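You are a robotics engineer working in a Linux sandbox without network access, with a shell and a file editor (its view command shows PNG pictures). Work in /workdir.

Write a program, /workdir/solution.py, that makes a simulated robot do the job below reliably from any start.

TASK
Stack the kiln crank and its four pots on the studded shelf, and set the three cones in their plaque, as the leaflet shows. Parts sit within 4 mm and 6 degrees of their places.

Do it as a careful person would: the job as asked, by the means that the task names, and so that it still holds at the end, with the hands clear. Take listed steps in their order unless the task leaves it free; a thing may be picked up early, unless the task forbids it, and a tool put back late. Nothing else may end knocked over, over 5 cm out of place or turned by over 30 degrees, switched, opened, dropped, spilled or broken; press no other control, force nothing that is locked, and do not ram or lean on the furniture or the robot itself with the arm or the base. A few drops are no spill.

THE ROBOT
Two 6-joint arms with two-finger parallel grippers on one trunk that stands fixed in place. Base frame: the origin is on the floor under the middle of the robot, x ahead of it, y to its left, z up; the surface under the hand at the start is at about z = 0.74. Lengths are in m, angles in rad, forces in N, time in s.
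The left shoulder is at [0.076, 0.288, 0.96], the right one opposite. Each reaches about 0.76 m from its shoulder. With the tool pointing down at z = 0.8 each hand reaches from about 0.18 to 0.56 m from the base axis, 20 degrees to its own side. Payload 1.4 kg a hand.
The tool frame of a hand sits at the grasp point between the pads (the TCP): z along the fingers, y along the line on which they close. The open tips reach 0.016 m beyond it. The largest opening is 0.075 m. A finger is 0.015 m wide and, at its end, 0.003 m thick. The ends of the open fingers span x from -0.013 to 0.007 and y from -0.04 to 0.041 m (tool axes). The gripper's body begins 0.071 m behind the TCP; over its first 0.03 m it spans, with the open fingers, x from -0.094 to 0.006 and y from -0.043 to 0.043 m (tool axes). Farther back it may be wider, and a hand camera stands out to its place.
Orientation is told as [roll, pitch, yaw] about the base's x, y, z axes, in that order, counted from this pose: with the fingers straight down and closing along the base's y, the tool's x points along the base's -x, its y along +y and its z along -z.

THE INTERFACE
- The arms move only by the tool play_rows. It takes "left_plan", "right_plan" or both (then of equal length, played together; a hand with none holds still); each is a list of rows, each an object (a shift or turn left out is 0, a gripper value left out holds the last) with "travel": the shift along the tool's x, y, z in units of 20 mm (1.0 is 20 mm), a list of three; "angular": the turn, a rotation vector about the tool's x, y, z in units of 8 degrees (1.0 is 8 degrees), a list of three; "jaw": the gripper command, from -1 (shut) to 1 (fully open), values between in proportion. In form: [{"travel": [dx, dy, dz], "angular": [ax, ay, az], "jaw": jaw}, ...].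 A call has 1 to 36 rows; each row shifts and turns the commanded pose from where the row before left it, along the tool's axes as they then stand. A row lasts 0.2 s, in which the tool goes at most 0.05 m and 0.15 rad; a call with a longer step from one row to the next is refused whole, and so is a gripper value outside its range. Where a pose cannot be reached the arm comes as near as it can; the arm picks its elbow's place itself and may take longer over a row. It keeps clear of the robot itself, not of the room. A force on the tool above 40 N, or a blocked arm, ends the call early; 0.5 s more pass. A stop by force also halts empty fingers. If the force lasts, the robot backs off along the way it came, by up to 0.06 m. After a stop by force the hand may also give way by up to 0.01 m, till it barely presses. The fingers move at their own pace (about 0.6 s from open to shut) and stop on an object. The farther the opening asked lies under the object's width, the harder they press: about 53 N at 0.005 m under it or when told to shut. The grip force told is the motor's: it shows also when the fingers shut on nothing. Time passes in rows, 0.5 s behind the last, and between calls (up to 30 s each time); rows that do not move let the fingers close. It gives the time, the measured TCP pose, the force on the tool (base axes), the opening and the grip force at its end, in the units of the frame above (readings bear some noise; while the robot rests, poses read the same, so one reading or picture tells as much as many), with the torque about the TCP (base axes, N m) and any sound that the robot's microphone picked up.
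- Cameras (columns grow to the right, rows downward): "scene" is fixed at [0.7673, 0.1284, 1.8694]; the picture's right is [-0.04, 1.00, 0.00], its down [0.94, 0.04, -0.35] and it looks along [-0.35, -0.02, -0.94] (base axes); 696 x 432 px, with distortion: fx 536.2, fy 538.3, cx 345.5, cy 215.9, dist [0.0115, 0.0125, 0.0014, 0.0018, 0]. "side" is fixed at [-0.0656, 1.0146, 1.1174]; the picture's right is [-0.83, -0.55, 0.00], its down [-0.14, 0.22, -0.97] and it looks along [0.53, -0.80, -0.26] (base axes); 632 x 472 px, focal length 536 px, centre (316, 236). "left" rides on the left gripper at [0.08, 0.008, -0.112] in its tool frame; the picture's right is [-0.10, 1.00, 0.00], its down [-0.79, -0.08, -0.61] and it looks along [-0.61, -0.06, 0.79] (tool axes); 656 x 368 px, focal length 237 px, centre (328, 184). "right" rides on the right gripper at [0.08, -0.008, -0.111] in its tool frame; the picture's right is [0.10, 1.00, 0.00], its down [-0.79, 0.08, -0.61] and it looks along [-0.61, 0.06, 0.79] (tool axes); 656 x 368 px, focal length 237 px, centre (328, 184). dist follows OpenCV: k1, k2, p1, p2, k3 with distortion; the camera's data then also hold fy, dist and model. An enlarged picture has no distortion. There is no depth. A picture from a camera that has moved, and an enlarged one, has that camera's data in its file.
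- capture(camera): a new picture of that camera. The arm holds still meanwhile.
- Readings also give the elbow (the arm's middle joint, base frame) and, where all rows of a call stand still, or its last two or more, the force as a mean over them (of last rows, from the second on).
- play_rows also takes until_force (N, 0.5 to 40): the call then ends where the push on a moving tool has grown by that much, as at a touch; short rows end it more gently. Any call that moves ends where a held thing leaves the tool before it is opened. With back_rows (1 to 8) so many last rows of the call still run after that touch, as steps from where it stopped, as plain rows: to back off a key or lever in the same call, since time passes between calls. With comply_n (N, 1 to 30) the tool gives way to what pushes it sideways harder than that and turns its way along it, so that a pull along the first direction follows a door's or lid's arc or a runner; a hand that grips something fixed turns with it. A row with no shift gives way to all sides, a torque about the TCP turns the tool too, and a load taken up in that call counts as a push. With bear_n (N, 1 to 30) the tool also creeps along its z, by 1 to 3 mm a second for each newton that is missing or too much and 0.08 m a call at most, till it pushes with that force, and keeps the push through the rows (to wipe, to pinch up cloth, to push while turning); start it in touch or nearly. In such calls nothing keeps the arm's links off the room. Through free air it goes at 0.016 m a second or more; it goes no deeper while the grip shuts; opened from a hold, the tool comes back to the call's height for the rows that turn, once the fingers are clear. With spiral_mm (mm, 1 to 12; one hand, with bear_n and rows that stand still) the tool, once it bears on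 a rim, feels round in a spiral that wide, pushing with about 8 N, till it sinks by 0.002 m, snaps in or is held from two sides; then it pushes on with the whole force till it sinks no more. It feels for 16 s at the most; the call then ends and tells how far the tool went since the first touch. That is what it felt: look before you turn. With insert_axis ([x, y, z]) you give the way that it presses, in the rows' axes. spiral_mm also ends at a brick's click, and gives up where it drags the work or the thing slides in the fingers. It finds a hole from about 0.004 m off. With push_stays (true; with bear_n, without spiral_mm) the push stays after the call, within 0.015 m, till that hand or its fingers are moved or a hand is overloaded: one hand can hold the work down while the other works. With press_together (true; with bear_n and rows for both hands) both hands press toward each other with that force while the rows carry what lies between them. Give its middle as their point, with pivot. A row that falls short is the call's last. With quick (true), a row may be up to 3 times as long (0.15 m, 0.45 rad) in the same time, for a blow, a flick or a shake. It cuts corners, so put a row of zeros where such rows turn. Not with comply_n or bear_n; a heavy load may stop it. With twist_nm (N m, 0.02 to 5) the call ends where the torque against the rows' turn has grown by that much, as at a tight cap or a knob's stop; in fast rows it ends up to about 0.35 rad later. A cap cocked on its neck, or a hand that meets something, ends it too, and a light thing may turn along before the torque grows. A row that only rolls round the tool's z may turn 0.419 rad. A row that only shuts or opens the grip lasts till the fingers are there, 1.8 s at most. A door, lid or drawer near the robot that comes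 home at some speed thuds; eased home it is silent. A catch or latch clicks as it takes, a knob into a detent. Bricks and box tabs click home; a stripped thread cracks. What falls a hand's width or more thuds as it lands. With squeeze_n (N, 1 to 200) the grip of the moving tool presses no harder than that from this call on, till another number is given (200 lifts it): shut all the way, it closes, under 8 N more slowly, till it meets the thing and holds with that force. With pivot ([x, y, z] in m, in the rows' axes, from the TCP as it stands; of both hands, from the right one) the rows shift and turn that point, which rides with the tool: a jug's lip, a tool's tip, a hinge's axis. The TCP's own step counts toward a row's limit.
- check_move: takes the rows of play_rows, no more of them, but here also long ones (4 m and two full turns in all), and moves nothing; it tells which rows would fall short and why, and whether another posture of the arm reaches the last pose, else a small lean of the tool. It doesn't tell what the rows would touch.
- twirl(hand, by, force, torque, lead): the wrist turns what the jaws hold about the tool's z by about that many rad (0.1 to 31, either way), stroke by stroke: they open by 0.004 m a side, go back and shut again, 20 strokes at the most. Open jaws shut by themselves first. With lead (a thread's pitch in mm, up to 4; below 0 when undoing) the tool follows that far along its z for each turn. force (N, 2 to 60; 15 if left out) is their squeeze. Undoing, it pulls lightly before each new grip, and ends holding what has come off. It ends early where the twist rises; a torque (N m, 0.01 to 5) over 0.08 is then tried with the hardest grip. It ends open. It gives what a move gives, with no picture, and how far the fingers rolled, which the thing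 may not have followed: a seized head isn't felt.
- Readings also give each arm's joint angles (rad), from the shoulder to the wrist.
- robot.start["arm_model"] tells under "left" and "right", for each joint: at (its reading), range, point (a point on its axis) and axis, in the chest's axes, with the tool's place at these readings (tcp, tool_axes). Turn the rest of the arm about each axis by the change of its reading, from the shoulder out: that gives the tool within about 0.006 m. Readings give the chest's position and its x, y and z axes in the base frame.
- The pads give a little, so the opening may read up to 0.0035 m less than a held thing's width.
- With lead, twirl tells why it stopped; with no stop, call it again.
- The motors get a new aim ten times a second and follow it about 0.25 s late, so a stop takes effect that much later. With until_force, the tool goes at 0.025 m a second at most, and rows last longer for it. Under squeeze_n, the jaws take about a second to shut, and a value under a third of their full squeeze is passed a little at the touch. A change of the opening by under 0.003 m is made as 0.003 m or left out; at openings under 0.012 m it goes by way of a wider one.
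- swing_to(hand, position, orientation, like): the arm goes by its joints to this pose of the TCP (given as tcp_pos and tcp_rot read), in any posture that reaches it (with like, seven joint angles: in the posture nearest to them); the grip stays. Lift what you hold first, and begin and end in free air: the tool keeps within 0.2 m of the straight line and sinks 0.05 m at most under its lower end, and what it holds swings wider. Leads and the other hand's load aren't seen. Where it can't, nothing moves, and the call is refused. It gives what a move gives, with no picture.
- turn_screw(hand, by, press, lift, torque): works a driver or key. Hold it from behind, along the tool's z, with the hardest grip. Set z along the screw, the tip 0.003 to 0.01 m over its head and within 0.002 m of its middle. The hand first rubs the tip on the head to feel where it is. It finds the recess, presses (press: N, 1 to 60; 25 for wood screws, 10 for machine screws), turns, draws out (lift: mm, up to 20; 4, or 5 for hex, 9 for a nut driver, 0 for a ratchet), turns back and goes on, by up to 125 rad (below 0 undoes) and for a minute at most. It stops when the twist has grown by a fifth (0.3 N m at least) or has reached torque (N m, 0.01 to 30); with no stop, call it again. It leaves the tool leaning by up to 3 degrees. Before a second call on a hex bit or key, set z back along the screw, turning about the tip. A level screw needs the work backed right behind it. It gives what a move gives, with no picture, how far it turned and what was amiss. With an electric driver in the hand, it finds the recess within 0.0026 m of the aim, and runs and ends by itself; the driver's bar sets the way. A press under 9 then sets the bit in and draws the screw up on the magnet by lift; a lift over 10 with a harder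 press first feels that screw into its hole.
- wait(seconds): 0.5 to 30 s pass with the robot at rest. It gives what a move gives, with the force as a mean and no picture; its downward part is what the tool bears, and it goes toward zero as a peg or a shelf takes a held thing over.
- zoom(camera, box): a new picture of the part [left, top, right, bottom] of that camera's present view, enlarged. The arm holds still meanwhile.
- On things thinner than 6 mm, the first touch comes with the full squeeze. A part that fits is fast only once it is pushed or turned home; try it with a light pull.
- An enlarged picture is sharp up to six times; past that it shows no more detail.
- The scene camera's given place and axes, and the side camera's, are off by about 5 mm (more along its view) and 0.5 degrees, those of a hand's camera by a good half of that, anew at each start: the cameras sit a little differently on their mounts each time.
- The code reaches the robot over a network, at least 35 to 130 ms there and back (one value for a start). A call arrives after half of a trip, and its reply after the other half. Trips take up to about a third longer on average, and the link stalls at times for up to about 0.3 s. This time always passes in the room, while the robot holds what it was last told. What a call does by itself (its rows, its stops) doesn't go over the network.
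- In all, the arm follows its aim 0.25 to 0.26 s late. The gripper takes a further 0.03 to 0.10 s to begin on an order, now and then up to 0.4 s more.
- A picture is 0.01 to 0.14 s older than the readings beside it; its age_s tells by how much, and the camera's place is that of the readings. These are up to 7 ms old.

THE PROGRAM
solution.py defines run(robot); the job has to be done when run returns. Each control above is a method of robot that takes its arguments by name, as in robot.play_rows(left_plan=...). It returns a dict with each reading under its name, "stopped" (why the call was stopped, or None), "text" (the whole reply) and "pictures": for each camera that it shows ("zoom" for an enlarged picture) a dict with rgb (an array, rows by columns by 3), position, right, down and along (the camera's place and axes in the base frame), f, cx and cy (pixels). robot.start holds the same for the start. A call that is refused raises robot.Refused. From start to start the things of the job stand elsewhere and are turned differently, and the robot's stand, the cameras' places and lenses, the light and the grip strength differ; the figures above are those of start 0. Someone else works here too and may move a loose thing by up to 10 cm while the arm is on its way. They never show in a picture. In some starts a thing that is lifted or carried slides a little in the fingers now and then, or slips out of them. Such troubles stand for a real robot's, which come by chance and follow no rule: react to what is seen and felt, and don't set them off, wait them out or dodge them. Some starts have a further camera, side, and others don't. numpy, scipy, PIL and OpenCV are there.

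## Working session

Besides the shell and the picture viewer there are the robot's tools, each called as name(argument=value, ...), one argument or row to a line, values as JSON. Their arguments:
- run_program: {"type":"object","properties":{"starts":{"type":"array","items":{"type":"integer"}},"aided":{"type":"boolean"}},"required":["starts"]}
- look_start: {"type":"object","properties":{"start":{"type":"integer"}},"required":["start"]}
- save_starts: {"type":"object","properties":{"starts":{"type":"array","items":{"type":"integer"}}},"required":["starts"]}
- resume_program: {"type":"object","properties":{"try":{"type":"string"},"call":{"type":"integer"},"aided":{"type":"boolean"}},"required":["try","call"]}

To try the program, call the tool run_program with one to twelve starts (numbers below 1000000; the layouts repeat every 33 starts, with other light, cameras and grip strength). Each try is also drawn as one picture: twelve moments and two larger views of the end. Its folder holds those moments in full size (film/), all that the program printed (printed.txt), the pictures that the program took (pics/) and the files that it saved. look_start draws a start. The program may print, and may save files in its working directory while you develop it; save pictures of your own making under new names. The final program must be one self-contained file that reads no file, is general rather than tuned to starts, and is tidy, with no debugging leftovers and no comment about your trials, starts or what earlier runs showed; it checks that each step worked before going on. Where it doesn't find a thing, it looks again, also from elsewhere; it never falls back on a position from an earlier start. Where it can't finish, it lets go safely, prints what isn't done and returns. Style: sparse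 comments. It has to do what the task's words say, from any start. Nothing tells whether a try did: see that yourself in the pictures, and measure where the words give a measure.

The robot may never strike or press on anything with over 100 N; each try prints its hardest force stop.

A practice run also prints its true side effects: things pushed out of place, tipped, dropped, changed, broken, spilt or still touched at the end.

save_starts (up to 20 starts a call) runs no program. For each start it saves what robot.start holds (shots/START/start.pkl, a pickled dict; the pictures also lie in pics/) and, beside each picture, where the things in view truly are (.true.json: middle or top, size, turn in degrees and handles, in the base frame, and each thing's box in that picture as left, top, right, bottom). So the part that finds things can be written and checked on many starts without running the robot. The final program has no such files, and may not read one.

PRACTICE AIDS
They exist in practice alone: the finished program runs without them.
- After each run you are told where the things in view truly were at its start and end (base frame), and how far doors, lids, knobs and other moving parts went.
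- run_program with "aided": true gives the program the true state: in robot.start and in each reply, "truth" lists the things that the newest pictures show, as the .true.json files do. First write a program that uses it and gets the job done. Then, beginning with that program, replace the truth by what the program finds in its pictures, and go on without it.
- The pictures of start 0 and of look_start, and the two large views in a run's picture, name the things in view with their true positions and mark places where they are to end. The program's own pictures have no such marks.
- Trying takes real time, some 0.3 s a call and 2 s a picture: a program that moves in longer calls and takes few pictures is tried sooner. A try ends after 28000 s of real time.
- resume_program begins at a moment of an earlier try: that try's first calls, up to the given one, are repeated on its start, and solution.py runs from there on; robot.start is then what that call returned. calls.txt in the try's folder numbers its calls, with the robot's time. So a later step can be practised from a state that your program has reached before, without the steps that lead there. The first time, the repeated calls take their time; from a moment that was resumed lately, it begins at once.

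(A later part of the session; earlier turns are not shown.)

```bash
cd /workdir && cat src/shapes.py | sed -n 1,260p; cat mk.sh; cat exp10.py; cat dev.py; cat sm.sh; cat ed.py
```

```text
from kin import *

TABLE = 0.74
PAINT = 0.0013  # the table's coat hides this much of what stands on it
STEP = 0.0006
RING = 0.072
PLATE, SHELF_TOP, PEG = 0.012, 0.016, 0.0201
THIRDS = [math.pi / 2 + k * 2 * math.pi / 3 for k in range(3)]
STUDS = [RING * np.array([math.cos(a), math.sin(a), 0.0]) for a in THIRDS]
FINGER = [(0.0163, -0.0055, 0.0027), (-0.012, -0.029, 0.0075), (-0.058, -0.094, 0.029), (-0.068, -0.094, 0.029)]
FINGER_EDGES = [(0.0052, 0.0027, 0.0163), (0.0056, 0.0075, -0.0117), (0.0055, 0.0236, -0.05), (0.0039, 0.0004, 0.0164),
                (-0.0072, -0.0002, 0.0135), (-0.0434, 0.0015, -0.0288)]


def polygon(r, n, turn=0.0, at=(0.0, 0.0)):
    a = turn + np.arange(n) * 2 * math.pi / n
    return np.c_[np.cos(a), np.sin(a)] * r + np.asarray(at)[:2]


def oblong(hx, hy, at=(0.0, 0.0), turn=0.0):
    corners = np.array([[hx, hy], [-hx, hy], [-hx, -hy], [hx, -hy]])
    return corners @ rz(turn)[:2, :2].T + np.asarray(at)[:2]


def lifted(xy, z):
    return np.c_[xy, np.full(len(xy), z)]


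def arc_rows(at, z, r, first=0.0, last=2 * math.pi, ink=0.0):
    a = np.arange(first, last, STEP / r)
    c, s = np.cos(a), np.sin(a)
    return np.c_[at[0] + r * c, at[1] + r * s, 0 * a + z, -s, c, 0 * a, 0 * a + ink]


class Solid:
    """The convex hull of some points, as planes."""

    def __init__(self, corners):
        self.corners = np.asarray(corners, float)
        planes = ConvexHull(self.corners).equations
        self.planes = planes[np.unique(planes.round(5), axis=0, return_index=True)[1]]
        self.middle = (self.corners.min(0) + self.corners.max(0)) / 2
        self.radius = np.linalg.norm(self.corners - self.middle, axis=1).max()

    def depth(self, pts):
        """Distance outside (a lower bound near corners), negative inside."""
        return (self.planes[:, :3] @ pts.T + self.planes[:, 3:]).max(0)

    def hides(self, eye, pts, grow):
        """Which sight lines from eye to pts pass through the solid."""
        ray = pts - eye
        length = np.linalg.norm(ray, axis=1)
        along = np.clip(ray @ (self.middle - eye) / length ** 2, 0, 1)
        near = np.linalg.norm(eye + along[:, None] * ray - self.middle, axis=1) < self.radius + 0.005
        if near.any():
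            start = self.planes[:, :3] @ eye + self.planes[:, 3] - grow
            rate = ray[near] @ self.planes[:, :3].T
            t = -start / np.where(np.abs(rate) < 1e-12, 1e-12, rate)
            enter = np.maximum(np.where(rate < 0, t, -1e9).max(1), 0)
            leave = np.minimum(np.where(rate >= 0, t, 1e9).min(1), 1)
            near[near] = enter < leave
        return near


class Shape:
    """Edges, turned walls and convex solids of a part, in its own frame (origin under its middle)."""

    def __init__(self):
        self.rows, self.ridges, self.rims, self.walls, self.balls, self.solids = [], [], [], [], [], []

    def line(self, a, b, ink=0.0, trim=0.0):
        a, b = np.asarray(a, float), np.asarray(b, float)
        length, d = np.linalg.norm(b - a), unit(b - a)
        s = np.arange(trim + STEP / 2, length - trim, STEP)[:, None]
        self.rows.append(np.c_[a + s * d, np.tile(d, (len(s), 1)), np.full(len(s), ink)])

    def ridge(self, a, b, planes, shows):
        """An edge that shows only where the faces beside it are turned to the eye in a certain way."""
        self.line(a, b, trim=0.0005)
        self.ridges.append((self.rows.pop(), planes[np.abs(planes @ np.r_[(a + b) / 2, 1]) < 1e-6], shows))

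    def outline(self, xy, z, ink=0.0, trim=0.001):
        pts = lifted(xy, z)
        for a, b in zip(pts, np.roll(pts, -1, 0)):
            self.line(a, b, ink, trim)

    def arc(self, *args, **options):
        self.rows.append(arc_rows(*args, **options))

    def prism(self, xy, z0, z1, top=None):
        self.solids.append(Solid(np.vstack([lifted(xy, z0), lifted(xy if top is None else top, z1)])))

    def turned(self, at, z0, z1, r0, r1):
        self.walls.append((at[0], at[1], z0, z1, r0, r1))
        self.prism(polygon(r0, 14, 0, at), z0, z1, polygon(r1, 14, 0, at))

    def slab(self, hx, hy, height, corner, at=(0.0, 0.0), dip=0.0):
        inner = oblong(hx - corner, hy - corner, at)
        for z in (0.0, height):
            self.outline(oblong(hx, hy, at), z, trim=corner)
        for k, c in enumerate(inner):
            self.arc(c, height, corner, k * math.pi / 2, (k + 1) * math.pi / 2)
            self.walls.append((*c, 0.002, height - 0.002, corner, corner))
        self.prism(np.vstack([polygon(corner, 8, 0, c) for c in inner]), 0, height - dip)

    def peg(self, at, z0, z1, z2, r, tip):
        self.turned(at, z0, z1, r, r)
        self.turned(at, z1, z2, r, tip)
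        self.arc(at, z0, r)
        self.arc(at, z2, tip)

    def done(self):
        self.edges = np.vstack(self.rows)
        self.corners = np.vstack([s.corners for s in self.solids])
        self.height = self.corners[:, 2].max()
        self.radius = np.hypot(*self.corners[:, :2].T).max()
        self.cover = ball_cover(self)
        return self

    def contours(self, eye):
        """Edge samples (point, tangent, ink width), with the outlines of round walls as seen from eye."""
        rows = [self.edges]
        rows += [ridge for ridge, planes, shows in self.ridges if shows(planes @ np.r_[eye, 1] / np.linalg.norm(eye))]
        for inner, outer, z, crest in self.rims:
            for k, r in enumerate(np.linspace(inner, outer, 3)):
                ring = arc_rows((0, 0), z + crest * (k == 1), r)
                tip = (ring[:, :2] @ eye[:2] / r - r) * 2 * crest / (outer - inner)
                bevels = [eye[2] - z + sign * tip > 0.08 * np.linalg.norm(eye) for sign in (-1, 1)]
                rows.append(ring[bevels[0] != bevels[1] if k == 1 else bevels[k // 2]])
        for x, y, z0, z1, r0, r1 in self.walls:
            z = np.arange(z0 + STEP / 2, z1, STEP)
            slope = (r1 - r0) / (z1 - z0)
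            r = r0 + slope * (z - z0)
            c = (r0 + slope * (eye[2] - z0)) / max(math.hypot(eye[0] - x, eye[1] - y), 1e-6)
            for sign in (1, -1) if abs(c) < 1 else ():
                a = math.atan2(eye[1] - y, eye[0] - x) + sign * math.acos(c)
                d = unit(np.array([slope * math.cos(a), slope * math.sin(a), 1.0]))
                rows.append(np.c_[x + r * math.cos(a), y + r * math.sin(a), z, np.tile(d, (len(z), 1)), 0 * z])
        for z, r, squash, z0, z1 in self.balls:
            scale = np.array([r, r, r * squash])
            e = (eye - z * UP) / scale
            u = unit(np.cross(e, [0.3, 0.2, 0.1]))
            v = unit(np.cross(e, u))
            a = np.arange(0, 2 * math.pi, STEP / r)[:, None]
            pts = (e / (e @ e) + math.sqrt(1 - 1 / (e @ e)) * (np.cos(a) * u + np.sin(a) * v)) * scale + z * UP
            tan = (np.cos(a) * v - np.sin(a) * u) * scale / r
            rows.append(np.c_[pts, tan, 0 * a][(pts[:, 2] > z0) & (pts[:, 2] < z1)])
        return np.vstack(rows)


def make_shelf(hx=0.0999, hy=0.113, shift=-0.0228, top=0.016, circle=0.0314, ring=RING, place=-0.1025, px=0.0496, py=0.0183,
               r=0.0055, tip=0.003, z1=0.0037, z2=0.008):
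    s = Shape()
    s.slab(hx, hy, top, 0.008, (0, shift))
    s.arc((0, 0), top, circle, ink=0.001)
    s.outline(oblong(px, py, (0, place)), top, ink=0.001, trim=0.002)
    for at in STUDS:
        s.peg(at * ring / RING, top, top + z1, top + z2, r, tip)
    return s.done()


def make_pillar(body, r=0.0124, peg=0.0055, tip=0.003, z1=0.016, z2=PEG):
    s = Shape()
    s.turned((0, 0), 0, body, r, r)
    s.arc((0, 0), 0, r)
    s.arc((0, 0), 0, 0.0067)
    s.arc((0, 0), body, r)
    s.peg((0, 0), body, body + z1, body + z2, peg, tip)
    return s.done()


def make_pot(height, r, inner, foot, heel, crest):
    s = Shape()
    s.turned((0, 0), 0, heel, foot, r)
    s.turned((0, 0), heel, height, r, r)
    s.arc((0, 0), 0, foot)
    s.rims.append((inner, r, height, crest))
    return s.done()


def make_bowl(height=0.0418, r=0.0279, middle=0.0234, squash=1.044, mouth=0.0204, foot=0.0163):
    s = Shape()
    s.balls.append((middle, r, squash, 0.002, height - 0.001))
    s.arc((0, 0), 0, foot)
    s.arc((0, 0), height, mouth)
    levels = np.linspace(0, height - 0.001, 6)
    radii = r * np.sqrt(np.clip(1 - ((levels - middle) / (r * squash)) ** 2, 0.1, 1))
    s.solids.append(Solid(np.vstack([lifted(polygon(a, 12), z) for z, a in zip(levels, radii)])))
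    return s.done()


def make_setter(top=PLATE, hub=0.0309, half=0.0111, eye=0.0154, hole=0.0067, ring=RING):
    s = Shape()
    s.prism(polygon(hub, 20), 0, top)
    gap, neck = math.asin(half / hub) + 0.04, math.asin(half / eye) + 0.08
    for a, at in zip(THIRDS, STUDS):
        at = at * ring / RING
        s.prism(oblong(ring / 2, half, at / 2, a), 0, top)
        s.prism(polygon(eye, 14, 0, at), 0, top)
        s.arc(at, top, hole)
        for z in (0, top):
            s.arc((0, 0), z, hub, a + gap, a + 2 * math.pi / 3 - gap)
            s.arc(at, z, eye, a - math.pi + neck, a + math.pi - neck)
            for y in (half, -half):
                s.line(rz(a) @ [hub, y, z], rz(a) @ [ring - 0.0115, y, z])
    return s.done()


def make_holder(hx, hy, top, pitch, socket, label=None, shift=0.002, rim=0.0024, dip=0.0012, corner=0.004):
    s = Shape()
    s.slab(hx, hy, top, corner, dip=dip)
    for x in (-pitch, 0, pitch):
        low, high = (lifted(polygon(r, 3, -math.pi / 2, (x, shift)), z)
                     for r, z in ((socket, top - dip), (socket + rim, top)))
        bevels = Solid(np.vstack([low, high])).planes
        bevels = bevels[np.abs(bevels[:, 2]) < 0.99]
        for k in range(3):
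            s.ridge(low[k - 1], low[k], bevels, lambda facing: facing[0] < -0.15)
            s.ridge(high[k - 1], high[k], bevels, lambda facing: facing[0] >= -0.15)
        if label:
            corners = np.insert(oblong(*label[:2], (x, label[2])), 1, -hy - 0.0003, axis=1)
            for k in range(4):
                s.line(corners[k - 1], corners[k], trim=0.0005)
    return s.done()


def make_cone(height=0.06, foot=0.00866, tip=0.00375):
    s = Shape()
    low, high = polygon(foot, 3, -math.pi / 2), polygon(tip, 3, -math.pi / 2)
    s.prism(low, 0, height, high)
    s.outline(low, 0)
    s.outline(high, height, trim=0.0005)
    for a, b in zip(lifted(low, 0), lifted(high, height)):
        s.ridge(a, b, s.solids[0].planes, lambda facing: facing.min() < 0 < facing.max() or facing.min() > 0.3)
    return s.done()


def finger_corners(width, side, rows):
    return np.array([(x, side * (width / 2 + t), z) for x, t, z in rows])


def make_finger_edges(width):
    s = Shape()
    for side in (-1, 1):
        c = finger_corners(width, side, FINGER_EDGES)
        for a, b in ((0, 1), (1, 2), (3, 4), (4, 5)):
            s.line(c[a], c[b], trim=0.002)
        s.line(c[0], c[3], trim=0.0006)
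    s.edges = np.vstack(s.rows)
    return s


def make_gripper(width):
    s = Shape()
    for side in (-1, 1):
        levels = [finger_corners(width, side, [(x, t, z) for x in (far, 0.0056) for t in (0, thick)])
                  for z, far, thick in FINGER]
        s.solids += [Solid(np.vstack(levels[:2])), Solid(np.vstack(levels[1:]))]
    s.prism(oblong(0.05, 0.046, (-0.044, 0)), -0.09, -0.062)
    return s
#!/bin/bash
# mk.sh [RUN CALL]: dev stub
if [ -n "$1" ]; then R=",resume=('$1',$2)"; fi
printf "import sys; sys.path.insert(0,'/workdir')\nimport dev\ndef run(robot): dev.main(robot$R)\n" > /workdir/solution.py
# dev only: leaning plaque grasps, then picks that are made too high, as after a slide
import sys; sys.path.insert(0,'/workdir')
import dev; from dev import *
import plan
def run(robot,combos,slides,limit):
    def body(robot):
        job=Job(robot); job.begin(); job.review(); ALL=list(GRASPS['plaque'])
        for tilt,lean in combos:
            GRASPS['plaque']=[Grasp('plaque',(x,0,0.009),yaw,math.radians(tilt),0.0035,2500*x*x,(-0.002,0,0.009),room=0.013,lean=lean) for yaw in (0,math.pi) for x in (-0.014,0,0.014)]
            for _ in range(5):
                try:
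                    job.review(); holder=next((a for a in job.arms if a.held),None)
                    if holder is None:
                        job.move=plan_aside(job.room,job.arms,job.room.one('plaque'))
                        if job.move is None: say('EXP no move',tilt,lean); break
                        job.pick(job.move); a=job.move.take.arm
                        say('EXP',tilt,lean,'width %.1f'%(a.width*1000),'roll in hand %.1f'%math.degrees(math.asin(a.load[1][1,2])))
                    else: job.deliver(holder,0); break
                except Trouble: job.recover()
        GRASPS['plaque']=ALL
        if not hasattr(Arm,'grip0'): Arm.grip0=Arm.grip
        todo=dict(slides)
        def grip(arm,width,squeeze=200):
            b=job.move and job.move.body
            if width==0 and arm.held is None and todo.get(b.kind):
                dz=todo.pop(b.kind); p,R=arm.tool(); arm.settle(p+dz*UP,R); b.p=b.p+arm.tool()[0]-p; say('EXP high grip',b.kind,mm(arm.tool()[0]-p))
            return Arm.grip0(arm,width,squeeze)
        Arm.grip=grip; dev.LIMIT[0]=dev.ROBOT.n+limit
        try: resumed(job)(robot)
        finally: Arm.grip=Arm.grip0
    dev.LIMIT[0]=1150
    dev.main(robot,body)
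# dev harness: logs calls (for replay) and traces the job's steps
import sys,pickle,time,traceback,os,glob; sys.path.insert(0,'/workdir/src'); sys.path.insert(0,'/workdir')
import job as J, sight as S, arm as A, find as F_, vision as V
from job import *
from truth import bodies_of
np.set_printoptions(precision=1,suppress=True,linewidth=200)
LIMIT=[1150,14]; TROUBLES=[0]; ARMS=[]; KEEP=None; OUT=None; ROBOT=None; VIZ=None; T0=time.time()
def say(*a): print('[%d]'%ROBOT.n,*a,file=OUT,flush=True)
class Tap:
    def __init__(s,robot):
        s.r=robot; s.start=robot.start; s.Refused=robot.Refused; s.n=0; s.f=open('log.pkl','wb'); s.dump('start',{},robot.start); s.truth=robot.start.get('truth'); s.last=robot.start
    def dump(s,n,kw,r):
        r=dict(r); r['pictures']={c:{**p,'rgb':cv2.imencode('.png',np.ascontiguousarray(p['rgb']),[cv2.IMWRITE_PNG_COMPRESSION,1])[1]} for c,p in r.get('pictures',{}).items()}
        pickle.dump((n,kw,r),s.f); s.f.flush()
    def __getattr__(s,n):
        def call(**kw):
            s.n+=1
            if s.n>LIMIT[0] or TROUBLES[0]>LIMIT[1]: say('ABORT'); raise End()
            r=getattr(s.r,n)(**kw); s.dump(n,kw,r); s.note(n,r); return r
        return call
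    def note(s,n,r):
        s.truth=r.get('truth') or s.truth
        if 'time' in r:
            s.last=r
            odd=[k+':'+str(r[k]) for k in r if k not in s.start and k not in('truth',) and 'allow a turn' not in k and 'mean force' not in k and 'so far' not in k]
            if odd or r['stopped']: say('REPLY',r['stopped'],odd)
def read_log(path,want=None):
    with open(path,'rb') as f:
        for i in range(10**6):
            try: n,kw,r=pickle.load(f)
            except EOFError: return
            for p in r['pictures'].values() if want is None or i in want or i==0 else (): p['rgb']=cv2.imdecode(p['rgb'],cv2.IMREAD_UNCHANGED)
            yield n,kw,r
class End(BaseException): pass
class Replay(Tap):
    Refused=RuntimeError
    def __init__(s,path,stop=10**9,first=0): s.it=read_log(path,range(max(first-60,0),10**6)); s.start=next(s.it)[2]; s.n=0; s.truth=s.start.get('truth'); s.stop=stop
    def __getattr__(s,n):
        def call(**kw):
            kind=lambda n,kw:n if n!='play_rows' else 'grip' if 'squeeze_n' in kw else 'move'
            x=s.__dict__.pop('ahead',None) or next(s.it,None); want=kind(n,kw)
            if n=='wait' and x and x[0]!='wait': s.ahead=x; return s.lastmove
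            if x and kind(*x[:2])!='move' and want=='move' and s.__dict__.get('spare',0)<8: s.ahead=x; s.spare=s.__dict__.get('spare',0)+1; return s.lastmove
            s.spare=0; s.n+=1
            while x and kind(*x[:2])=='move' and want!='move':
                for a in ARMS: a.read(x[2]); a.carry()
                s.lastmove=x[2]; x=next(s.it,None); s.n+=1
            if x and x[0]=='play_rows': s.lastmove=x[2]
            if x is None or x[0]!=n or s.n>s.stop: say('END of replay',n,x and x[0]); raise End()
            s.note(n,x[2]); return x[2]
        return call
def wrap_method(cls,name,after=None,before=None):
    f=getattr(cls,name)
    def g(self,*a,**k):
        if before: before(self,*a,**k)
        t=time.time(); r=f(self,*a,**k)
        if after: after(self,r,time.time()-t,*a,**k)
        return r
    setattr(cls,name,g)
mm=lambda v:np.asarray(v)*1000
def on_look(s,fit,t,arm,focus=None,target=None):
    if fit is None: return say('  look FAILED',arm.hand)
    m=''
    for b in (target,arm.held):
        if b is not None: m+=' %s %s %.2f/%d'%(b.kind,mm(fit.twist(b)),*fit.support([b]))
    say('  look',arm.hand[0],mm(fit.twist(fit.eye)),'%.2f/%d'%fit.support(),m,'SUSPECT '+str([(b.kind,'%.2f/%d'%fit.support([b])) for b in s.suspects]) if s.suspects else '','%.0fs'%t)
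    if KEEP is not None: KEEP[ROBOT.n]=([(v,Eye(v.eye.p,v.eye.R)) for v in fit.views],[b.copy() for b in fit.blockers],arm.tool(),arm.held and fit.bodies.index(arm.held),arm.width)
    if VIZ and VIZ[0]<=ROBOT.n<=VIZ[1]:
        from viz import draw,tile
        tile([draw(v,fit.traces,1.5) for v in fit.views],'/workdir/tmp/v%d.png'%ROBOT.n,2)
def versus(room):
    T=bodies_of([t for t in ROBOT.truth or []]); P=[]
    for t in T:
        c=[b for b in room.all(t.kind) if np.linalg.norm((b.p-t.p)[:2])<0.03]
        if c: P.append((t,min(c,key=lambda b:np.linalg.norm((b.p-t.p)[:2]))))
    if len(P)<3: return ''
    a=np.array([t.p[:2] for t,b in P]); b=np.array([b.p[:2] for t,b in P]); a0=a-a.mean(0); b0=b-b.mean(0)
    th=math.atan2((b0[:,0]*a0[:,1]-b0[:,1]*a0[:,0]).sum(),(a0*b0).sum()); r=b0@rz(th)[:2,:2].T-a0
    return 'vs truth %d/%d shift %s turn %.1f rms %.1f max %.1f'%(len(P),len(T),mm(b.mean(0)-a.mean(0)),math.degrees(th),1000*np.sqrt((r**2).sum(1).mean()),1000*np.linalg.norm(r,axis=1).max())
def on_pick(s,m):
    g=m.take.grasp; R=g.R
    say('PICK',m.body.kind,m.take.arm.hand,mm(m.body.p),'->',mm(m.goal.p),'tilt %d pt %s cost %.1f+%.1f'%(round(math.degrees(math.acos(-R[2,2]))),mm(g.point),m.take.cost,m.give.cost))
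def install():
    wrap_method(Sight,'look',on_look)
    wrap_method(Sight,'survey',lambda s,r,t:say('survey %.0fs'%t,mm(s.room.corner),s.missing(),versus(s.room)))
    wrap_method(Sight,'lose',lambda s,r,t,b:say('LOST',b.kind,mm(b.p)))
    wrap_method(Sight,'admit',lambda s,r,t,b:hasattr(s,'surveyed') and say('FOUND',b.kind,mm(b.p),'lean %d'%math.degrees(b.lean)))
    wrap_method(Sight,'find_mount',lambda s,r,t,a:(setattr(s,'surveyed',1),say('mount',r,mm(a.x[PART['mount']]))))
    wrap_method(Job,'begin',lambda s,r,t:say('begun %.0fs'%t,s.sight.missing(),versus(s.room)))
    wrap_method(Job,'pick',None,on_pick); wrap_method(Job,'review',None,snap)
    wrap_method(Job,'place',lambda s,r,t,g,seat:say('PLACED',s.move.body.kind,mm(s.move.body.p-s.move.goal.p),'vs shelf',mm(s.room.one('shelf').local(s.move.body.p)),'yaw %.1f'%math.degrees(wrap(s.move.body.yaw-s.room.one('shelf').yaw,PERIODS.get(s.move.body.kind,1e-9))),'t=%.0f'%(time.time()-T0)))
    def attempt(s,tw,*a,f=Fit.attempt):
        b=next(iter(tw)); p,R=b.p.copy(),b.R.copy(); s0=s.support(tw); flip=np.linalg.norm(tw[b][3:])>3; got=[]
        def again(r,g=s.again): g(r); got.append(s.support(tw)); return s
        if flip: s.again=again
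        r=f(s,tw,*a); s.__dict__.pop('again',0)
        if flip: say('  FLIPPED' if r else '  noflip',b.kind,len(tw),'%.2f/%d->%.2f/%d'%(*s0,*got[0]))
        elif r: say('  LEAP',b.kind,mm(b.p-p),np.degrees(log(b.R@R.T)),'%.2f->%.2f/%d'%(s0[0],*s.support(tw)))
        return r
    Fit.attempt=attempt
    wrap_method(Arm,'settle',lambda s,r,t,*a,**k:say('  settle',mm(r),'in',ROBOT.n-s.n0),lambda s,*a,**k:setattr(s,'n0',ROBOT.n))
    wrap_method(Arm,'grip',lambda s,r,t,w,*a:w==0 and say('  grip',round(s.width*1000,1),s.squeeze))
    wrap_method(Arm,'release',lambda s,r,t,w:say('  jump',mm(s.tool()[0]-s.p0)),lambda s,w:(setattr(s,'p0',s.tool()[0]),say('  release at',mm(s.held.p),'force',s.force)))
    wrap_method(Job,'inspect',lambda s,r,t,b:say('INSPECTED',b.kind,'AMISS' if b in s.amiss else '',mm(s.room.one('shelf').local(b.p)),'in',ROBOT.n-s.n0),lambda s,b:setattr(s,'n0',ROBOT.n))
    wrap_method(Arm,'shift',lambda s,r,t,p,R,**k:say('    shift miss',mm(p-s.tool()[0]),mm(log(R@s.tool()[1].T)),'droop',mm(s.droop),'F',s.force))
    f=Trouble.__init__
    Trouble.__init__=lambda s,*a:(say('TROUBLE',*a),TROUBLES.__setitem__(0,TROUBLES[0]+1),f(s,*a))[2]
class P(pickle.Pickler):
    def persistent_id(s,o):
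        if isinstance(o,Tap): return 'robot'
        if isinstance(o,Shape):
            for k,v in SHAPES.items():
                if v is o: return k
class U(pickle.Unpickler):
    def persistent_load(s,k): return ROBOT if k=='robot' else SHAPES[k]
SNAPDIR='.'
def snap(job):
    ARMS[:]=job.arms
    os.makedirs(SNAPDIR+'/snap',exist_ok=True)
    with open(SNAPDIR+'/snap/%04d.pkl'%ROBOT.n,'wb') as f: P(f).dump(job)
def run_dir(run): return sorted(glob.glob('/workdir/runs/%s*'%run),key=len)[0]
def load_snap(run,n):
    """the last snapshot at or before call n"""
    fs=[f for f in sorted(glob.glob(run_dir(run)+'/snap/*.pkl')) if int(f[-8:-4])<=n]
    if not fs: return None,0
    job=U(open(fs[-1],'rb')).load()
    job.__dict__.setdefault('studs',None); job.sight.__dict__.setdefault('refound',set()); job.__dict__.setdefault('amiss',set()); job.__dict__.setdefault('shaken',set()); [a.__dict__.setdefault('bearing',False) for a in job.arms]; job.sight.__dict__.setdefault('arms',job.arms); job.__dict__.setdefault('unfound',{}); job.sight.__dict__.setdefault('lenses',{'scene':lens_of(job.sight.scene),**{a.hand:a.lens for a in job.arms}}); job.shunned=[s for s in job.shunned if isinstance(s,Stance) and hasattr(s,'body')]; job.sight.lost=[b for b in job.sight.lost if isinstance(b,Body)]
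    return job,int(fs[-1][-8:-4])
def resumed(job):
    def run(robot):
        def make(r): J.Job=Job; job.begin=lambda:job.__dict__.pop('begin'); return job
        J.Job=make
        J.run(robot)
    return run
def main(robot,body=None,resume=None):
    global OUT,ROBOT,T0
    OUT=open('out.txt','w'); ROBOT=Tap(robot); TROUBLES[0]=0; T0=time.time()
    if not getattr(J,'installed',0): install(); J.installed=1
    if resume:
        job,n=load_snap(*resume); assert n==resume[1],n; body=resumed(job); open('base.txt','w').write('%s %d'%resume)
    try: (body or J.run)(ROBOT)
    except End: print('dev abort')
    except Exception: say(traceback.format_exc()); print(traceback.format_exc()[-300:])
    say('took %.0fs'%(time.time()-T0))
def replay(run,first=0,last=10**9,viz=False,save=False):
    global OUT,VIZ,ROBOT,SNAPDIR
    OUT=sys.stdout; VIZ=(first,last) if viz else None; d=run_dir(run); SNAPDIR=d if save else '/tmp'
    ROBOT=Replay(d+'/log.pkl',last,first)
    if not getattr(J,'installed',0): install(); J.installed=1
    job,n=load_snap(run,first) if first or os.path.exists(d+'/base.txt') else (None,0)
    while ROBOT.n<n: ROBOT.n+=1; next(ROBOT.it)
    try: (resumed(job) if job else J.run)(ROBOT)
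    except (End,Trouble): pass
    return job
if __name__=='__main__':
    a=sys.argv[1:]; flags=[x for x in a if x[0]=='-']; a=[x for x in a if x[0]!='-']
    import dev; dev.replay(a[0],*map(int,a[1:]),viz='-v' in flags,save='-s' in flags)
#!/bin/bash
# sm.sh RUN [from to]: summary of a run's log
awk -v a=${2:-0} -v b=${3:-99999} '{n=substr($1,2,length($1)-2)+0; if(n>=a&&n<=b) print}' /workdir/runs/$1/out.txt | grep -E "${4:-PICK|DROP|PLACED|INSPECTED|TROUBLE|LOST|FOUND|LEAP|FLIPPED|REPLY|FAILED|SUSPECT|took|begun|survey|Error}" | sed 's/droop \[[^]]*\]//; s/  */ /g; s/\[ /[/g' | cut -c1-170
def sub(f,a,b,n=1):
    p=f if f.endswith('.py') else f'src/{f}.py'; s=open(p).read(); assert s.count(a)>=1,(f,a); open(p,'w').write(s.replace(a,b) if n==0 else s.replace(a,b,n))
def between(f,a,b,new):
    p=f if f.endswith('.py') else f'src/{f}.py'; s=open(p).read(); i=s.index(a); j=s.index(b,i+1) if b else len(s); open(p,'w').write(s[:i]+new+s[j:])
```

```bash
cd /workdir && ls runs | sed 's/_.*//' | uniq -c | tr '\n' ';'; echo; for d in runs/*; do if [ -f $d/out.txt ]; then n=$(grep -c "REPLY.*left the tool" $d/out.txt); if [ $n -gt 0 ]; then echo "== $d $(tail -1 $d/printed.txt | cut -c1-80)"; grep -E "PICK|REPLY.*left the tool|FOUND" $d/out.txt | grep -B1 -A1 "left the tool" | sed 's/  */ /g' | cut -c1-110; fi; fi; done 2>/dev/null | head -150; du -sh runs; df -h . | tail -1
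```

```text
      1 003;      1 004;      1 005;      1 006;      1 007;      1 008;      1 009;      1 010;      1 011;      3 012;      1 013;      1 014;      6 015;      1 016;      8 017;      8 018;      1 019;      1 020;      1 021;      1 022;      2 023;     10 024;      1 025;      2 026;      2 027;      6 028;      1 029;      8 030;      1 031;      1 032;      1 033;      1 034;      1 035;     10 036;      2 037;      1 038;      2 039;      2 040;     10 041;
== runs/015_start1 Done.
[543] PICK plaque left [323.7 123.2 740. ] -> [407. 91.4 756. ] tilt 30 pt [0. 0. 9.] cost 0.6+5.9
[545] REPLY stopped in row 4 (left hand): the held thing left the tool; the commanded pose is now the measured
[547] PICK plaque left [323.7 123.2 740. ] -> [407. 91.4 756. ] tilt 30 pt [-14. 0. 9.] cost 2.1+6.5
== runs/018_start19 Done.
[190] PICK pink right [ 610.4 -197.4 740. ] -> [503. -27.5 740. ] tilt 35 pt [ 0. 0. 17.] cost 0.0+0.0
[207] REPLY stopped in row 12 (right hand): the held thing left the tool; the commanded pose is now the measur
[220] FOUND pink [ 583.1 -154.7 768.1] lean 90
== runs/018_start7 Done.
[178] PICK setter left [388.5 513.9 740. ] -> [463.2 110.7 826. ] tilt 10 pt [ 0. 44. 6.] cost 0.0+0.1
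[195] REPLY stopped in row 6 (left hand): the held thing left the tool; the commanded pose is now the measured
[198] FOUND setter [389.8 488.9 740. ] lean 0
== runs/018_start8 Done.
[450] PICK setter left [431.4 561.9 740. ] -> [495.9 142.7 930. ] tilt 20 pt [ 0. 44. 6.] cost 0.2+0.1
[469] REPLY stopped in row 17 (left hand): the held thing left the tool; the commanded pose is now the measure
[472] FOUND setter [451.4 471.8 740. ] lean 0
== runs/024_start20 Done.
[298] PICK setter left [505. 416.2 740. ] -> [501.4 168.8 878. ] tilt 28 pt [ 0. 44. 6.] cost 0.0+0.0
[312] REPLY stopped in row 4 (left hand): the held thing left the tool; the commanded pose is now the measured
[325] FOUND setter [511.6 415.4 740. ] lean 0
== runs/030_start30 dev abort
[462] PICK setter left [577.9 357.6 740. ] -> [563.1 158.3 878. ] tilt 41 pt [ 0. 44. 6.] cost 1.0+0.0
[476] REPLY stopped in row 7 (left hand): the held thing left the tool; the commanded pose is now the measured
[487] FOUND setter [599.7 355.1 740. ] lean 0
== runs/040_start171 dev abort
[90] PICK plaque left [471.6 561.7 740. ] -> [409. 99.5 740. ] tilt 37 pt [ 0. 0. 13.] cost 0.1+0.0
[104] REPLY stopped in row 7 (left hand): the held thing left the tool; the commanded pose is now the measured
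[108] FOUND plaque [448.5 537.6 740. ] lean 0
18G	runs
/dev/vda        252G   21G   62G  25% /
```

```bash
cd /workdir && cat src/arm.py; sed -n 260,330p src/shapes.py
```

```text
from vision import *

OPEN, EMPTY = 0.075, 0.003
BLOCKS = {
    'zero': ([0] * 6, [0.025, 0.02, 0.02, 0.03, 0.03, 0.04]),
    'base': ([0] * 5, [0.015, 0.015, 0.008, 0.015, 0.015]),
    'mount': ([0] * 6, [0.003] * 3 + [0.005] * 3),
    'sag': ([0.0007, 0.0006, 0.0045, 0.01], [0.0006, 0.0006, 0.003, 0.005]),
    'lash': ([0.0018, 0.0006, 0.0004, 0.0004, 0.0004, 0.0005], [0.0008] + [0.0003] * 5),
    'rest': ([0] * 6, [0.0006] * 3 + [0.0012] * 3),
}
ENDS = np.cumsum([0] + [len(m) for m, _ in BLOCKS.values()])
PART = {name: slice(a, b) for name, a, b in zip(BLOCKS, ENDS, ENDS[1:])}
MEANS, SIZES = (np.concatenate(column).astype(float) for column in zip(*BLOCKS.values()))
JITTER = np.array([0.0003] * 3 + [0.0007] * 3)
STICTION = np.array([0.0013, 0.0058, 0.0025, 0.002, 0.0017, 0.0015])  # how far each joint trails its aim
STIFFNESS = np.array([80.0, 80, 90, 10, 10, 10])
MASSES = {'setter': 0.17, 'blue': 0.083, 'pink': 0.065, 'green': 0.065, 'yellow': 0.055, 'plaque': 0.06, 'tall': 0.06,
          'short': 0.033}


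class Trouble(Exception):
    """A step did not work."""


def weight_torques(points, axes, p, R):
    masses = [(1.4, (points[1] + points[2]) / 2), (1.0, (points[2] + points[3]) / 2), (0.45, points[3]),
              (0.4, points[4] + 0.02 * R[:, 2]), (0.7, p + R @ [-0.044, 0, -0.09])]
    out = []
    for j in range(1, 5):
        moment = sum(m * (c - points[j]) for m, c in masses[j - 1:])
        out.append(9.81 * (moment[0] * axes[j][1] - moment[1] * axes[j][0]))
    return np.array(out)


def finger_balls():
    """Balls over one finger: x, distance from its pad, z and radius."""
    rows = []
    for z, far, r in ((0.0148, -0.007, 0.0015), (0.01, -0.013, 0.002), (0.004, -0.017, 0.0025), (-0.004, -0.023, 0.003),
                      (-0.012, -0.03, 0.004), (-0.022, -0.039, 0.006), (-0.034, -0.052, 0.009), (-0.047, -0.072, 0.012),
                      (-0.061, -0.097, 0.0145)):
        first, last = 0.007 - r + 0.1 * r, far + r
        rows += [(x, r, z, r) for x in np.linspace(first, last, 2 + int((first - last) / (0.004 + 1.2 * r)))]
    return np.array(rows)


PADS = finger_balls()
PALM = np.array([(x, y, -0.08, 0.016) for x in np.linspace(-0.084, -0.004, 5) for y in (-0.029, 0, 0.029)]
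                + [(-0.08, 0, -0.103, 0.024), (-0.044, 0, -0.11, 0.034), (-0.044, 0, -0.135, 0.034)])
STICK = np.array([(x, 0.1 * x, -0.121, 0.011) for x in (0.01, 0.028, 0.046, 0.062)] + [(0.086, 0.008, -0.119, 0.018)])
HAND_BALLS = 2 * len(PADS) + len(PALM) + len(STICK)


def own_gap(hand, balls):
    """The gap between the hand and its own arm's foot and upper arm, for sets of balls."""
    foot = np.broadcast_to(np.r_[arm_root(hand) - 0.05 * UP, 0.055], (len(balls), 1, 4))
    mine = np.concatenate([foot, balls[:, HAND_BALLS + 11:HAND_BALLS + 16]], 1)[:, None]
    outer = balls[:, [0, len(PADS), HAND_BALLS - 1, HAND_BALLS - 3], None]
    return (np.linalg.norm(outer[..., :3] - mine[..., :3], axis=-1) - outer[..., 3] - mine[..., 3]).min((1, 2))


class Arm:
    """Moves one arm, and learns from its camera where the hand truly is (a Kalman filter over the arm's faults)."""

    def __init__(self, robot, hand):
        self.robot, self.hand = robot, hand
        self.x, self.P = MEANS.copy(), np.diag(SIZES ** 2)
        self.slack = self.droop = np.zeros(6)
        self.q = read_joints(hand, robot.start)
        self.read(robot.start)
        self.aim, self.seen_at = self.q.copy(), self.q.copy()
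        picture = robot.start['pictures'][hand]
        eye, (p, R) = eye_of(picture), fk(hand, self.q)
        self.lens = lens_of(picture)
        self.camera = (R.T @ (eye.p - p), R.T @ eye.R)
        self.held = self.load = self.gripped = self.stopped = None
        self.bearing = False

    def read(self, reply):
        q = read_joints(self.hand, reply)
        p, R = fk(self.hand, q)
        miss = np.r_[reply[self.hand + '_tcp_pos'] - p, log(read_rot(reply[self.hand + '_tcp_rot']) @ R.T)]
        w = np.array([8.0] * 3 + [1.0] * 3)
        J = jacobian(self.hand, q) * w[:, None]
        q = q + np.linalg.solve(J.T @ J + 0.3 * np.eye(6), J.T @ (miss * w))
        self.take_up(q)
        self.refresh()
        self.width, self.squeeze = reply[self.hand + '_width'], reply[self.hand + '_finger_force']
        self.force = np.array(reply.get(self.hand + '_mean force', reply[self.hand + '_force']))

    def take_up(self, q):
        self.slack = np.clip(self.slack - (q - self.q) / (MEANS[PART['lash']] + 0.0005), -1, 1)
        self.q = q

    def bend(self, q, x):
        d = x[PART['zero']] + x[PART['lash']] * self.slack
        d[1:5] += x[PART['sag']] * weight_torques(*chain(self.hand, q))
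        return d

    def frame(self, x):
        """The turn and shift from the arm's own frame to the room's."""
        base, root = x[PART['base']], arm_root(self.hand)
        turn = exp([base[3], base[4], 0.0])
        return turn, root + base[:3] - turn @ root

    def refresh(self):
        self.bent, self.stand = self.bend(self.q, self.x), self.frame(self.x)

    def pose(self, q):
        """The tool's pose at other readings, with the arm bent as it is now."""
        (p, R), (turn, shift) = fk(self.hand, q + self.bent), self.stand
        return turn @ p + shift, turn @ R

    def balls(self, q, width, loaded=False):
        """For many readings, the tool's places and balls over the hand and the arm."""
        (_, shoulder, elbow, wrist, centre, _), axes, p, R = chain(self.hand, q + self.bent)
        hand = np.tile(np.vstack([PADS, PADS, PALM, STICK * [1, SIDE[self.hand], 1, 1]]), (len(q), 1, 1))
        hand[:, :2 * len(PADS), 1] += np.reshape(width, (-1, 1)) / 2
        hand[:, :len(PADS), 1] *= -1
        links = [centre + k * axes[4] for k in (0, 0.045, 0.078)] + [(centre + wrist) / 2]
        links += [*np.linspace(wrist, elbow, 7), *np.linspace(elbow, shoulder, 6)[1:]]
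        pts = [hand[..., :3] @ R.swapaxes(1, 2) + p[:, None], np.stack(links, 1)]
        radii = [hand[0, :, 3], np.r_[0.038, 0.038, 0.038, np.full(len(links) - 3, 0.045)]]
        if loaded and self.held is not None:
            cover = self.held.shape.cover
            pts.append((cover[:, :3] @ self.load[1].T + self.load[0]) @ R.swapaxes(1, 2) + p[:, None])
            radii.append(cover[:, 3])
        turn, shift = self.stand
        pts = np.concatenate(pts, 1) @ turn.T + shift
        return p @ turn.T + shift, np.dstack([pts, np.tile(np.concatenate(radii), (len(q), 1))])

    def detours(self, q, ways=1):
        """Postures over one, and behind it or in more ways round it."""
        p, R = self.pose(q)
        back = unit((arm_root(self.hand) - p) * [1, 1, 0])
        moves = [up * UP for up in (0.03, 0.07, 0.12, 0.19)]
        moves += [up * UP + r * rz(k * 2 * math.pi / ways) @ back for k in range(ways)
                  for up, r in ((0.02, 0.06), (0.07, 0.07), (0.14, 0.08), (0.04, 0.14))]
        return [d for d in self.rough_joints(p + moves, R) if within(d, 0.03)]

    def drawn_in(self, az, r, z, tilt):
        return self.rough_joints(arm_root(self.hand) * [1, 1, 0] + rz(az) @ [r, 0, z], tool_rot(az, tilt))

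    def havens(self):
        """Postures near the arm's foot, to pass through."""
        found = (self.drawn_in(az, *rest) for az in np.arange(-1.6, 1.7, 0.4)
                 for rest in ((0.3, 0.9, 0.2), (0.42, 0.9, 0.4), (0.24, 1.0, 0.2), (0.38, 1.04, 0.6), (0.3, 1.18, 0.8)))
        return [q for q in found if within(q, 0.03)]

    def tool(self, x=None):
        x = self.x if x is None else x
        p, R = fk(self.hand, self.q + self.bend(self.q, x))
        (turn, shift), rest = self.frame(x), x[PART['rest']]
        return turn @ p + shift + rest[:3], exp(rest[3:]) @ turn @ R

    def lens_pose(self, x=None):
        """The camera's pose in the tool's frame."""
        mount = (self.x if x is None else x)[PART['mount']]
        return self.camera[0] + mount[:3], exp(mount[3:]) @ self.camera[1]

    def eye(self, x=None):
        (p, R), (at, axes) = self.tool(x), self.lens_pose(x)
        return Eye(p + R @ at, R @ axes)

    def rough_joints(self, p, R):
        turn, shift = self.stand
        return ik(self.hand, (p - shift) @ turn, turn.T @ R) - self.bent

    def joints(self, p, R):
        """The readings at which the tool truly has this pose."""
        rest = self.x[PART['rest']]
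        q = self.rough_joints(p - rest[:3], exp(-rest[3:]) @ R)
        if not within(q, -0.01):
            raise Trouble('a pose is out of reach')
        return q + self.bent - self.bend(q, self.x)

    def expect(self):
        """The camera pose that the model expects, a square root of its covariance, and its slopes."""
        keep, rest = math.exp(-np.abs(self.q - self.seen_at).max() / 0.4), PART['rest']
        self.seen_at = self.q.copy()
        self.x[rest] *= keep
        self.P[rest] *= keep
        self.P[:, rest] *= keep
        self.P[rest, rest] += np.diag((1 - keep ** 2) * SIZES[rest] ** 2)
        eye, J = self.eye(), []
        for step in np.eye(len(self.x)) * 1e-5:
            other = self.eye(self.x + step)
            J.append(np.r_[other.p - eye.p, log(other.R @ eye.R.T)] / 1e-5)
        J = np.array(J).T
        return eye, np.linalg.cholesky(J @ self.P @ J.T + np.diag(JITTER ** 2)), J

    def learn(self, J, root, twist, covariance):
        S = root @ root.T
        gain = self.P @ J.T @ np.linalg.inv(S)
        self.x = self.x + gain @ twist
        self.P = self.P - gain @ (S - covariance) @ gain.T
        self.refresh()

    def hold(self, body, anew=True):
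        """Notes where a body lies in the hand; anew, also as the place where it was gripped."""
        p, R = self.tool()
        self.held, self.load = body, (R.T @ (body.p - p), R.T @ body.R)
        self.gripped = self.load if anew else self.gripped

    def centre(self, point, across):
        """The pads square the held body: one of its points comes between them, one of its axes across them."""
        at, axes = self.load
        middle = (at + axes @ point) * [1, 0, 1]
        axes = exp(np.cross(axes @ across, [0, 1, 0])) @ axes
        self.load = self.gripped = (middle - axes @ point, axes)

    def carry(self):
        if self.held is not None:
            p, R = self.tool()
            self.held.p, self.held.R = p + R @ self.load[0], R @ self.load[1]

    def tool_for(self, p, R):
        """The tool's pose that puts the held body there."""
        axes = R @ self.load[1].T
        return p - axes @ self.load[0], axes

    def burden(self, q):
        """How far the joints give under the weight that the hand bears."""
        if self.held is None or not self.bearing:
            return 0.0
        points, axes, p, R = chain(self.hand, q)
        middle = p + R @ (self.load[0] + self.load[1] @ self.held.shape.solids[0].middle)
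        return MASSES.get(self.held.kind, 0) * (np.cross(middle - points, 9.81 * UP) * axes).sum(1) / STIFFNESS

    def play(self, aims, **options):
        """Sends joint aims as rows; without any, one row that stands still."""
        poses, rows = [fk(self.hand, q) for q in [self.aim] + aims], []
        for (p0, A), (p1, B) in zip(poses, poses[1:]):
            turn = log(A.T @ B)
            n = math.ceil(max(np.linalg.norm(p1 - p0) / 0.048, np.linalg.norm(turn) / 0.145, 0.5))
            rows += [{'travel': ((p1 - p0) @ A @ exp(k * turn / n) / n / 0.02).tolist(),
                      'angular': (np.degrees(turn / n) / 8).tolist()} for k in range(n)]
        rows = rows or [{'jaw': options.pop('jaw')}]
        for first in range(0, len(rows), 36):
            try:
                reply = self.robot.play_rows(**{self.hand + '_plan': rows[first:first + 36]}, **options)
            except self.robot.Refused as refusal:
                raise Trouble(f'a move of the {self.hand} arm was refused: {refusal}')
            self.stopped = reply['stopped'] or next((key for key in reply if 'out of reach' in key), None)
            if self.stopped:
                break
        for q in () if self.stopped else aims[:-1]:
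            self.take_up(q - aims[-1] + read_joints(self.hand, reply))
        self.read(reply)
        self.aim = self.q.copy() if self.stopped else aims[-1] if aims else self.aim
        self.carry()

    def follow(self, path, pace=1.0, eased=True, gain=0.7, **options):
        """Moves the joints through waypoints, aiming ahead by their friction, load and droop."""
        aims, q = [], self.q
        for goal in path:
            lead = self.droop + self.burden(goal) + STICTION * np.clip((goal - q) / 0.002, -1, 1)
            (p0, A), (p1, B) = fk(self.hand, q), fk(self.hand, goal)
            size = max(np.abs(goal - q).max() / 0.1, np.linalg.norm(p1 - p0) / 0.035, np.linalg.norm(log(A.T @ B)) / 0.11)
            t = np.linspace(0, 1, math.ceil(size / pace * (1 + 0.5 * eased) + 0.001) + 1 + 2 * eased)[bool(aims):]
            aims += [np.clip(q + (goal - q) * s + lead, LOW, HIGH) for s in (t * t * (3 - 2 * t) if eased else t)]
            q = goal
        self.play(aims, **options)
        if self.stopped:
            raise Trouble(f'the {self.hand} arm was stopped: {self.stopped}')
        self.droop = np.clip(self.droop + gain * (q - self.q), -0.06, 0.06)
        if self.held is not None and self.width < EMPTY:
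            raise Trouble(f'the {self.held.kind} has slipped out')

    def grip(self, width, squeeze=200):
        self.play([], jaw=float(np.clip(2 * width / OPEN - 1, -1, 1)), squeeze_n=squeeze)

    def pause(self, seconds):
        self.read(self.robot.wait(seconds=seconds))
        self.carry()

    def release(self, width):
        self.held = None
        self.grip(width)

    def shift(self, p, R, pace=0.4, gain=0.45, **options):
        """A straight move to a true pose."""
        p0, A = self.tool()
        n = max(1, math.ceil(max(np.linalg.norm(p - p0) / 0.012, np.linalg.norm(log(R @ A.T)) / 0.04)))
        path = [self.joints(p0 + (p - p0) * k / n, exp(log(R @ A.T) * k / n) @ A) for k in range(1, n + 1)]
        self.follow(path, pace, False, gain, **options)

    def settle(self, p, R, slack=0.001, upright=0.0015, point=(0, 0, 0), tries=6):
        """Nudges the arm till a point of the tool stands where that pose puts it, or is held up; returns the miss."""
        before = -math.inf
        for left in range(tries, -1, -1):
            at, axes = self.tool()
            miss = p + R @ point - at - axes @ point
            there = math.hypot(*miss[:2]) < slack and abs(miss[2]) < upright and np.linalg.norm(log(R @ axes.T)) < 0.012
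            if there or left == 0 or 0.8 * before > miss[2] < -0.0025 > before:
                return miss
            before = miss[2]
            self.shift(p, R)
    return s


def ball_cover(shape):
    """Small balls over a part, in its own frame."""
    pts = np.vstack([s.corners * [1, 1, k] + s.middle * UP * (1 - k) for s in shape.solids for k in (1, 0.33)])
    pts = np.vstack([pts, shape.edges[::20, :3]])
    pts = pts[np.unique(np.round(pts / [0.01, 0.01, 0.004]), axis=0, return_index=True)[1]]
    return np.c_[pts, np.full(len(pts), 0.001)]


class Body:
    """A shape at a pose in the room."""

    def __init__(self, kind, shape, p, R=None):
        self.kind, self.shape = kind, shape
        self.p, self.R = np.array(p, float), np.eye(3) if R is None else np.array(R, float)
        self.doubt = np.zeros(6)

    @property
    def yaw(self):
        return math.atan2(self.R[1, 0], self.R[0, 0])

    @property
    def lean(self):
        return math.acos(min(self.R[2, 2], 1.0))

    def at(self, local):
        return np.asarray(local) @ self.R.T + self.p

    def local(self, pts):
        return (np.asarray(pts) - self.p) @ self.R

    def copy(self, p=None, R=None):
        return Body(self.kind, self.shape, self.p if p is None else p, self.R if R is None else R)


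SHAPES = {
    'shelf': make_shelf(), 'setter': make_setter(), 'tall': make_pillar(0.07), 'short': make_pillar(0.04),
    'blue': make_pot(0.0561, 0.027, 0.0228, 0.0255, 0.0033, 0.0015),
    'pink': make_pot(0.0301, 0.0281, 0.024, 0.0255, 0.0024, 0.0015),
    'yellow': make_bowl(),
    'plaque': make_holder(0.045, 0.0151, 0.0159, 0.028, 0.01005, (0.0108, 0.0033, 0.0085)),
    'rack': make_holder(0.055, 0.02, 0.0158, 0.036, 0.0106),
    'red': make_cone(),
}
SHAPES.update(green=SHAPES['pink'], teal=SHAPES['red'], purple=SHAPES['red'])
```

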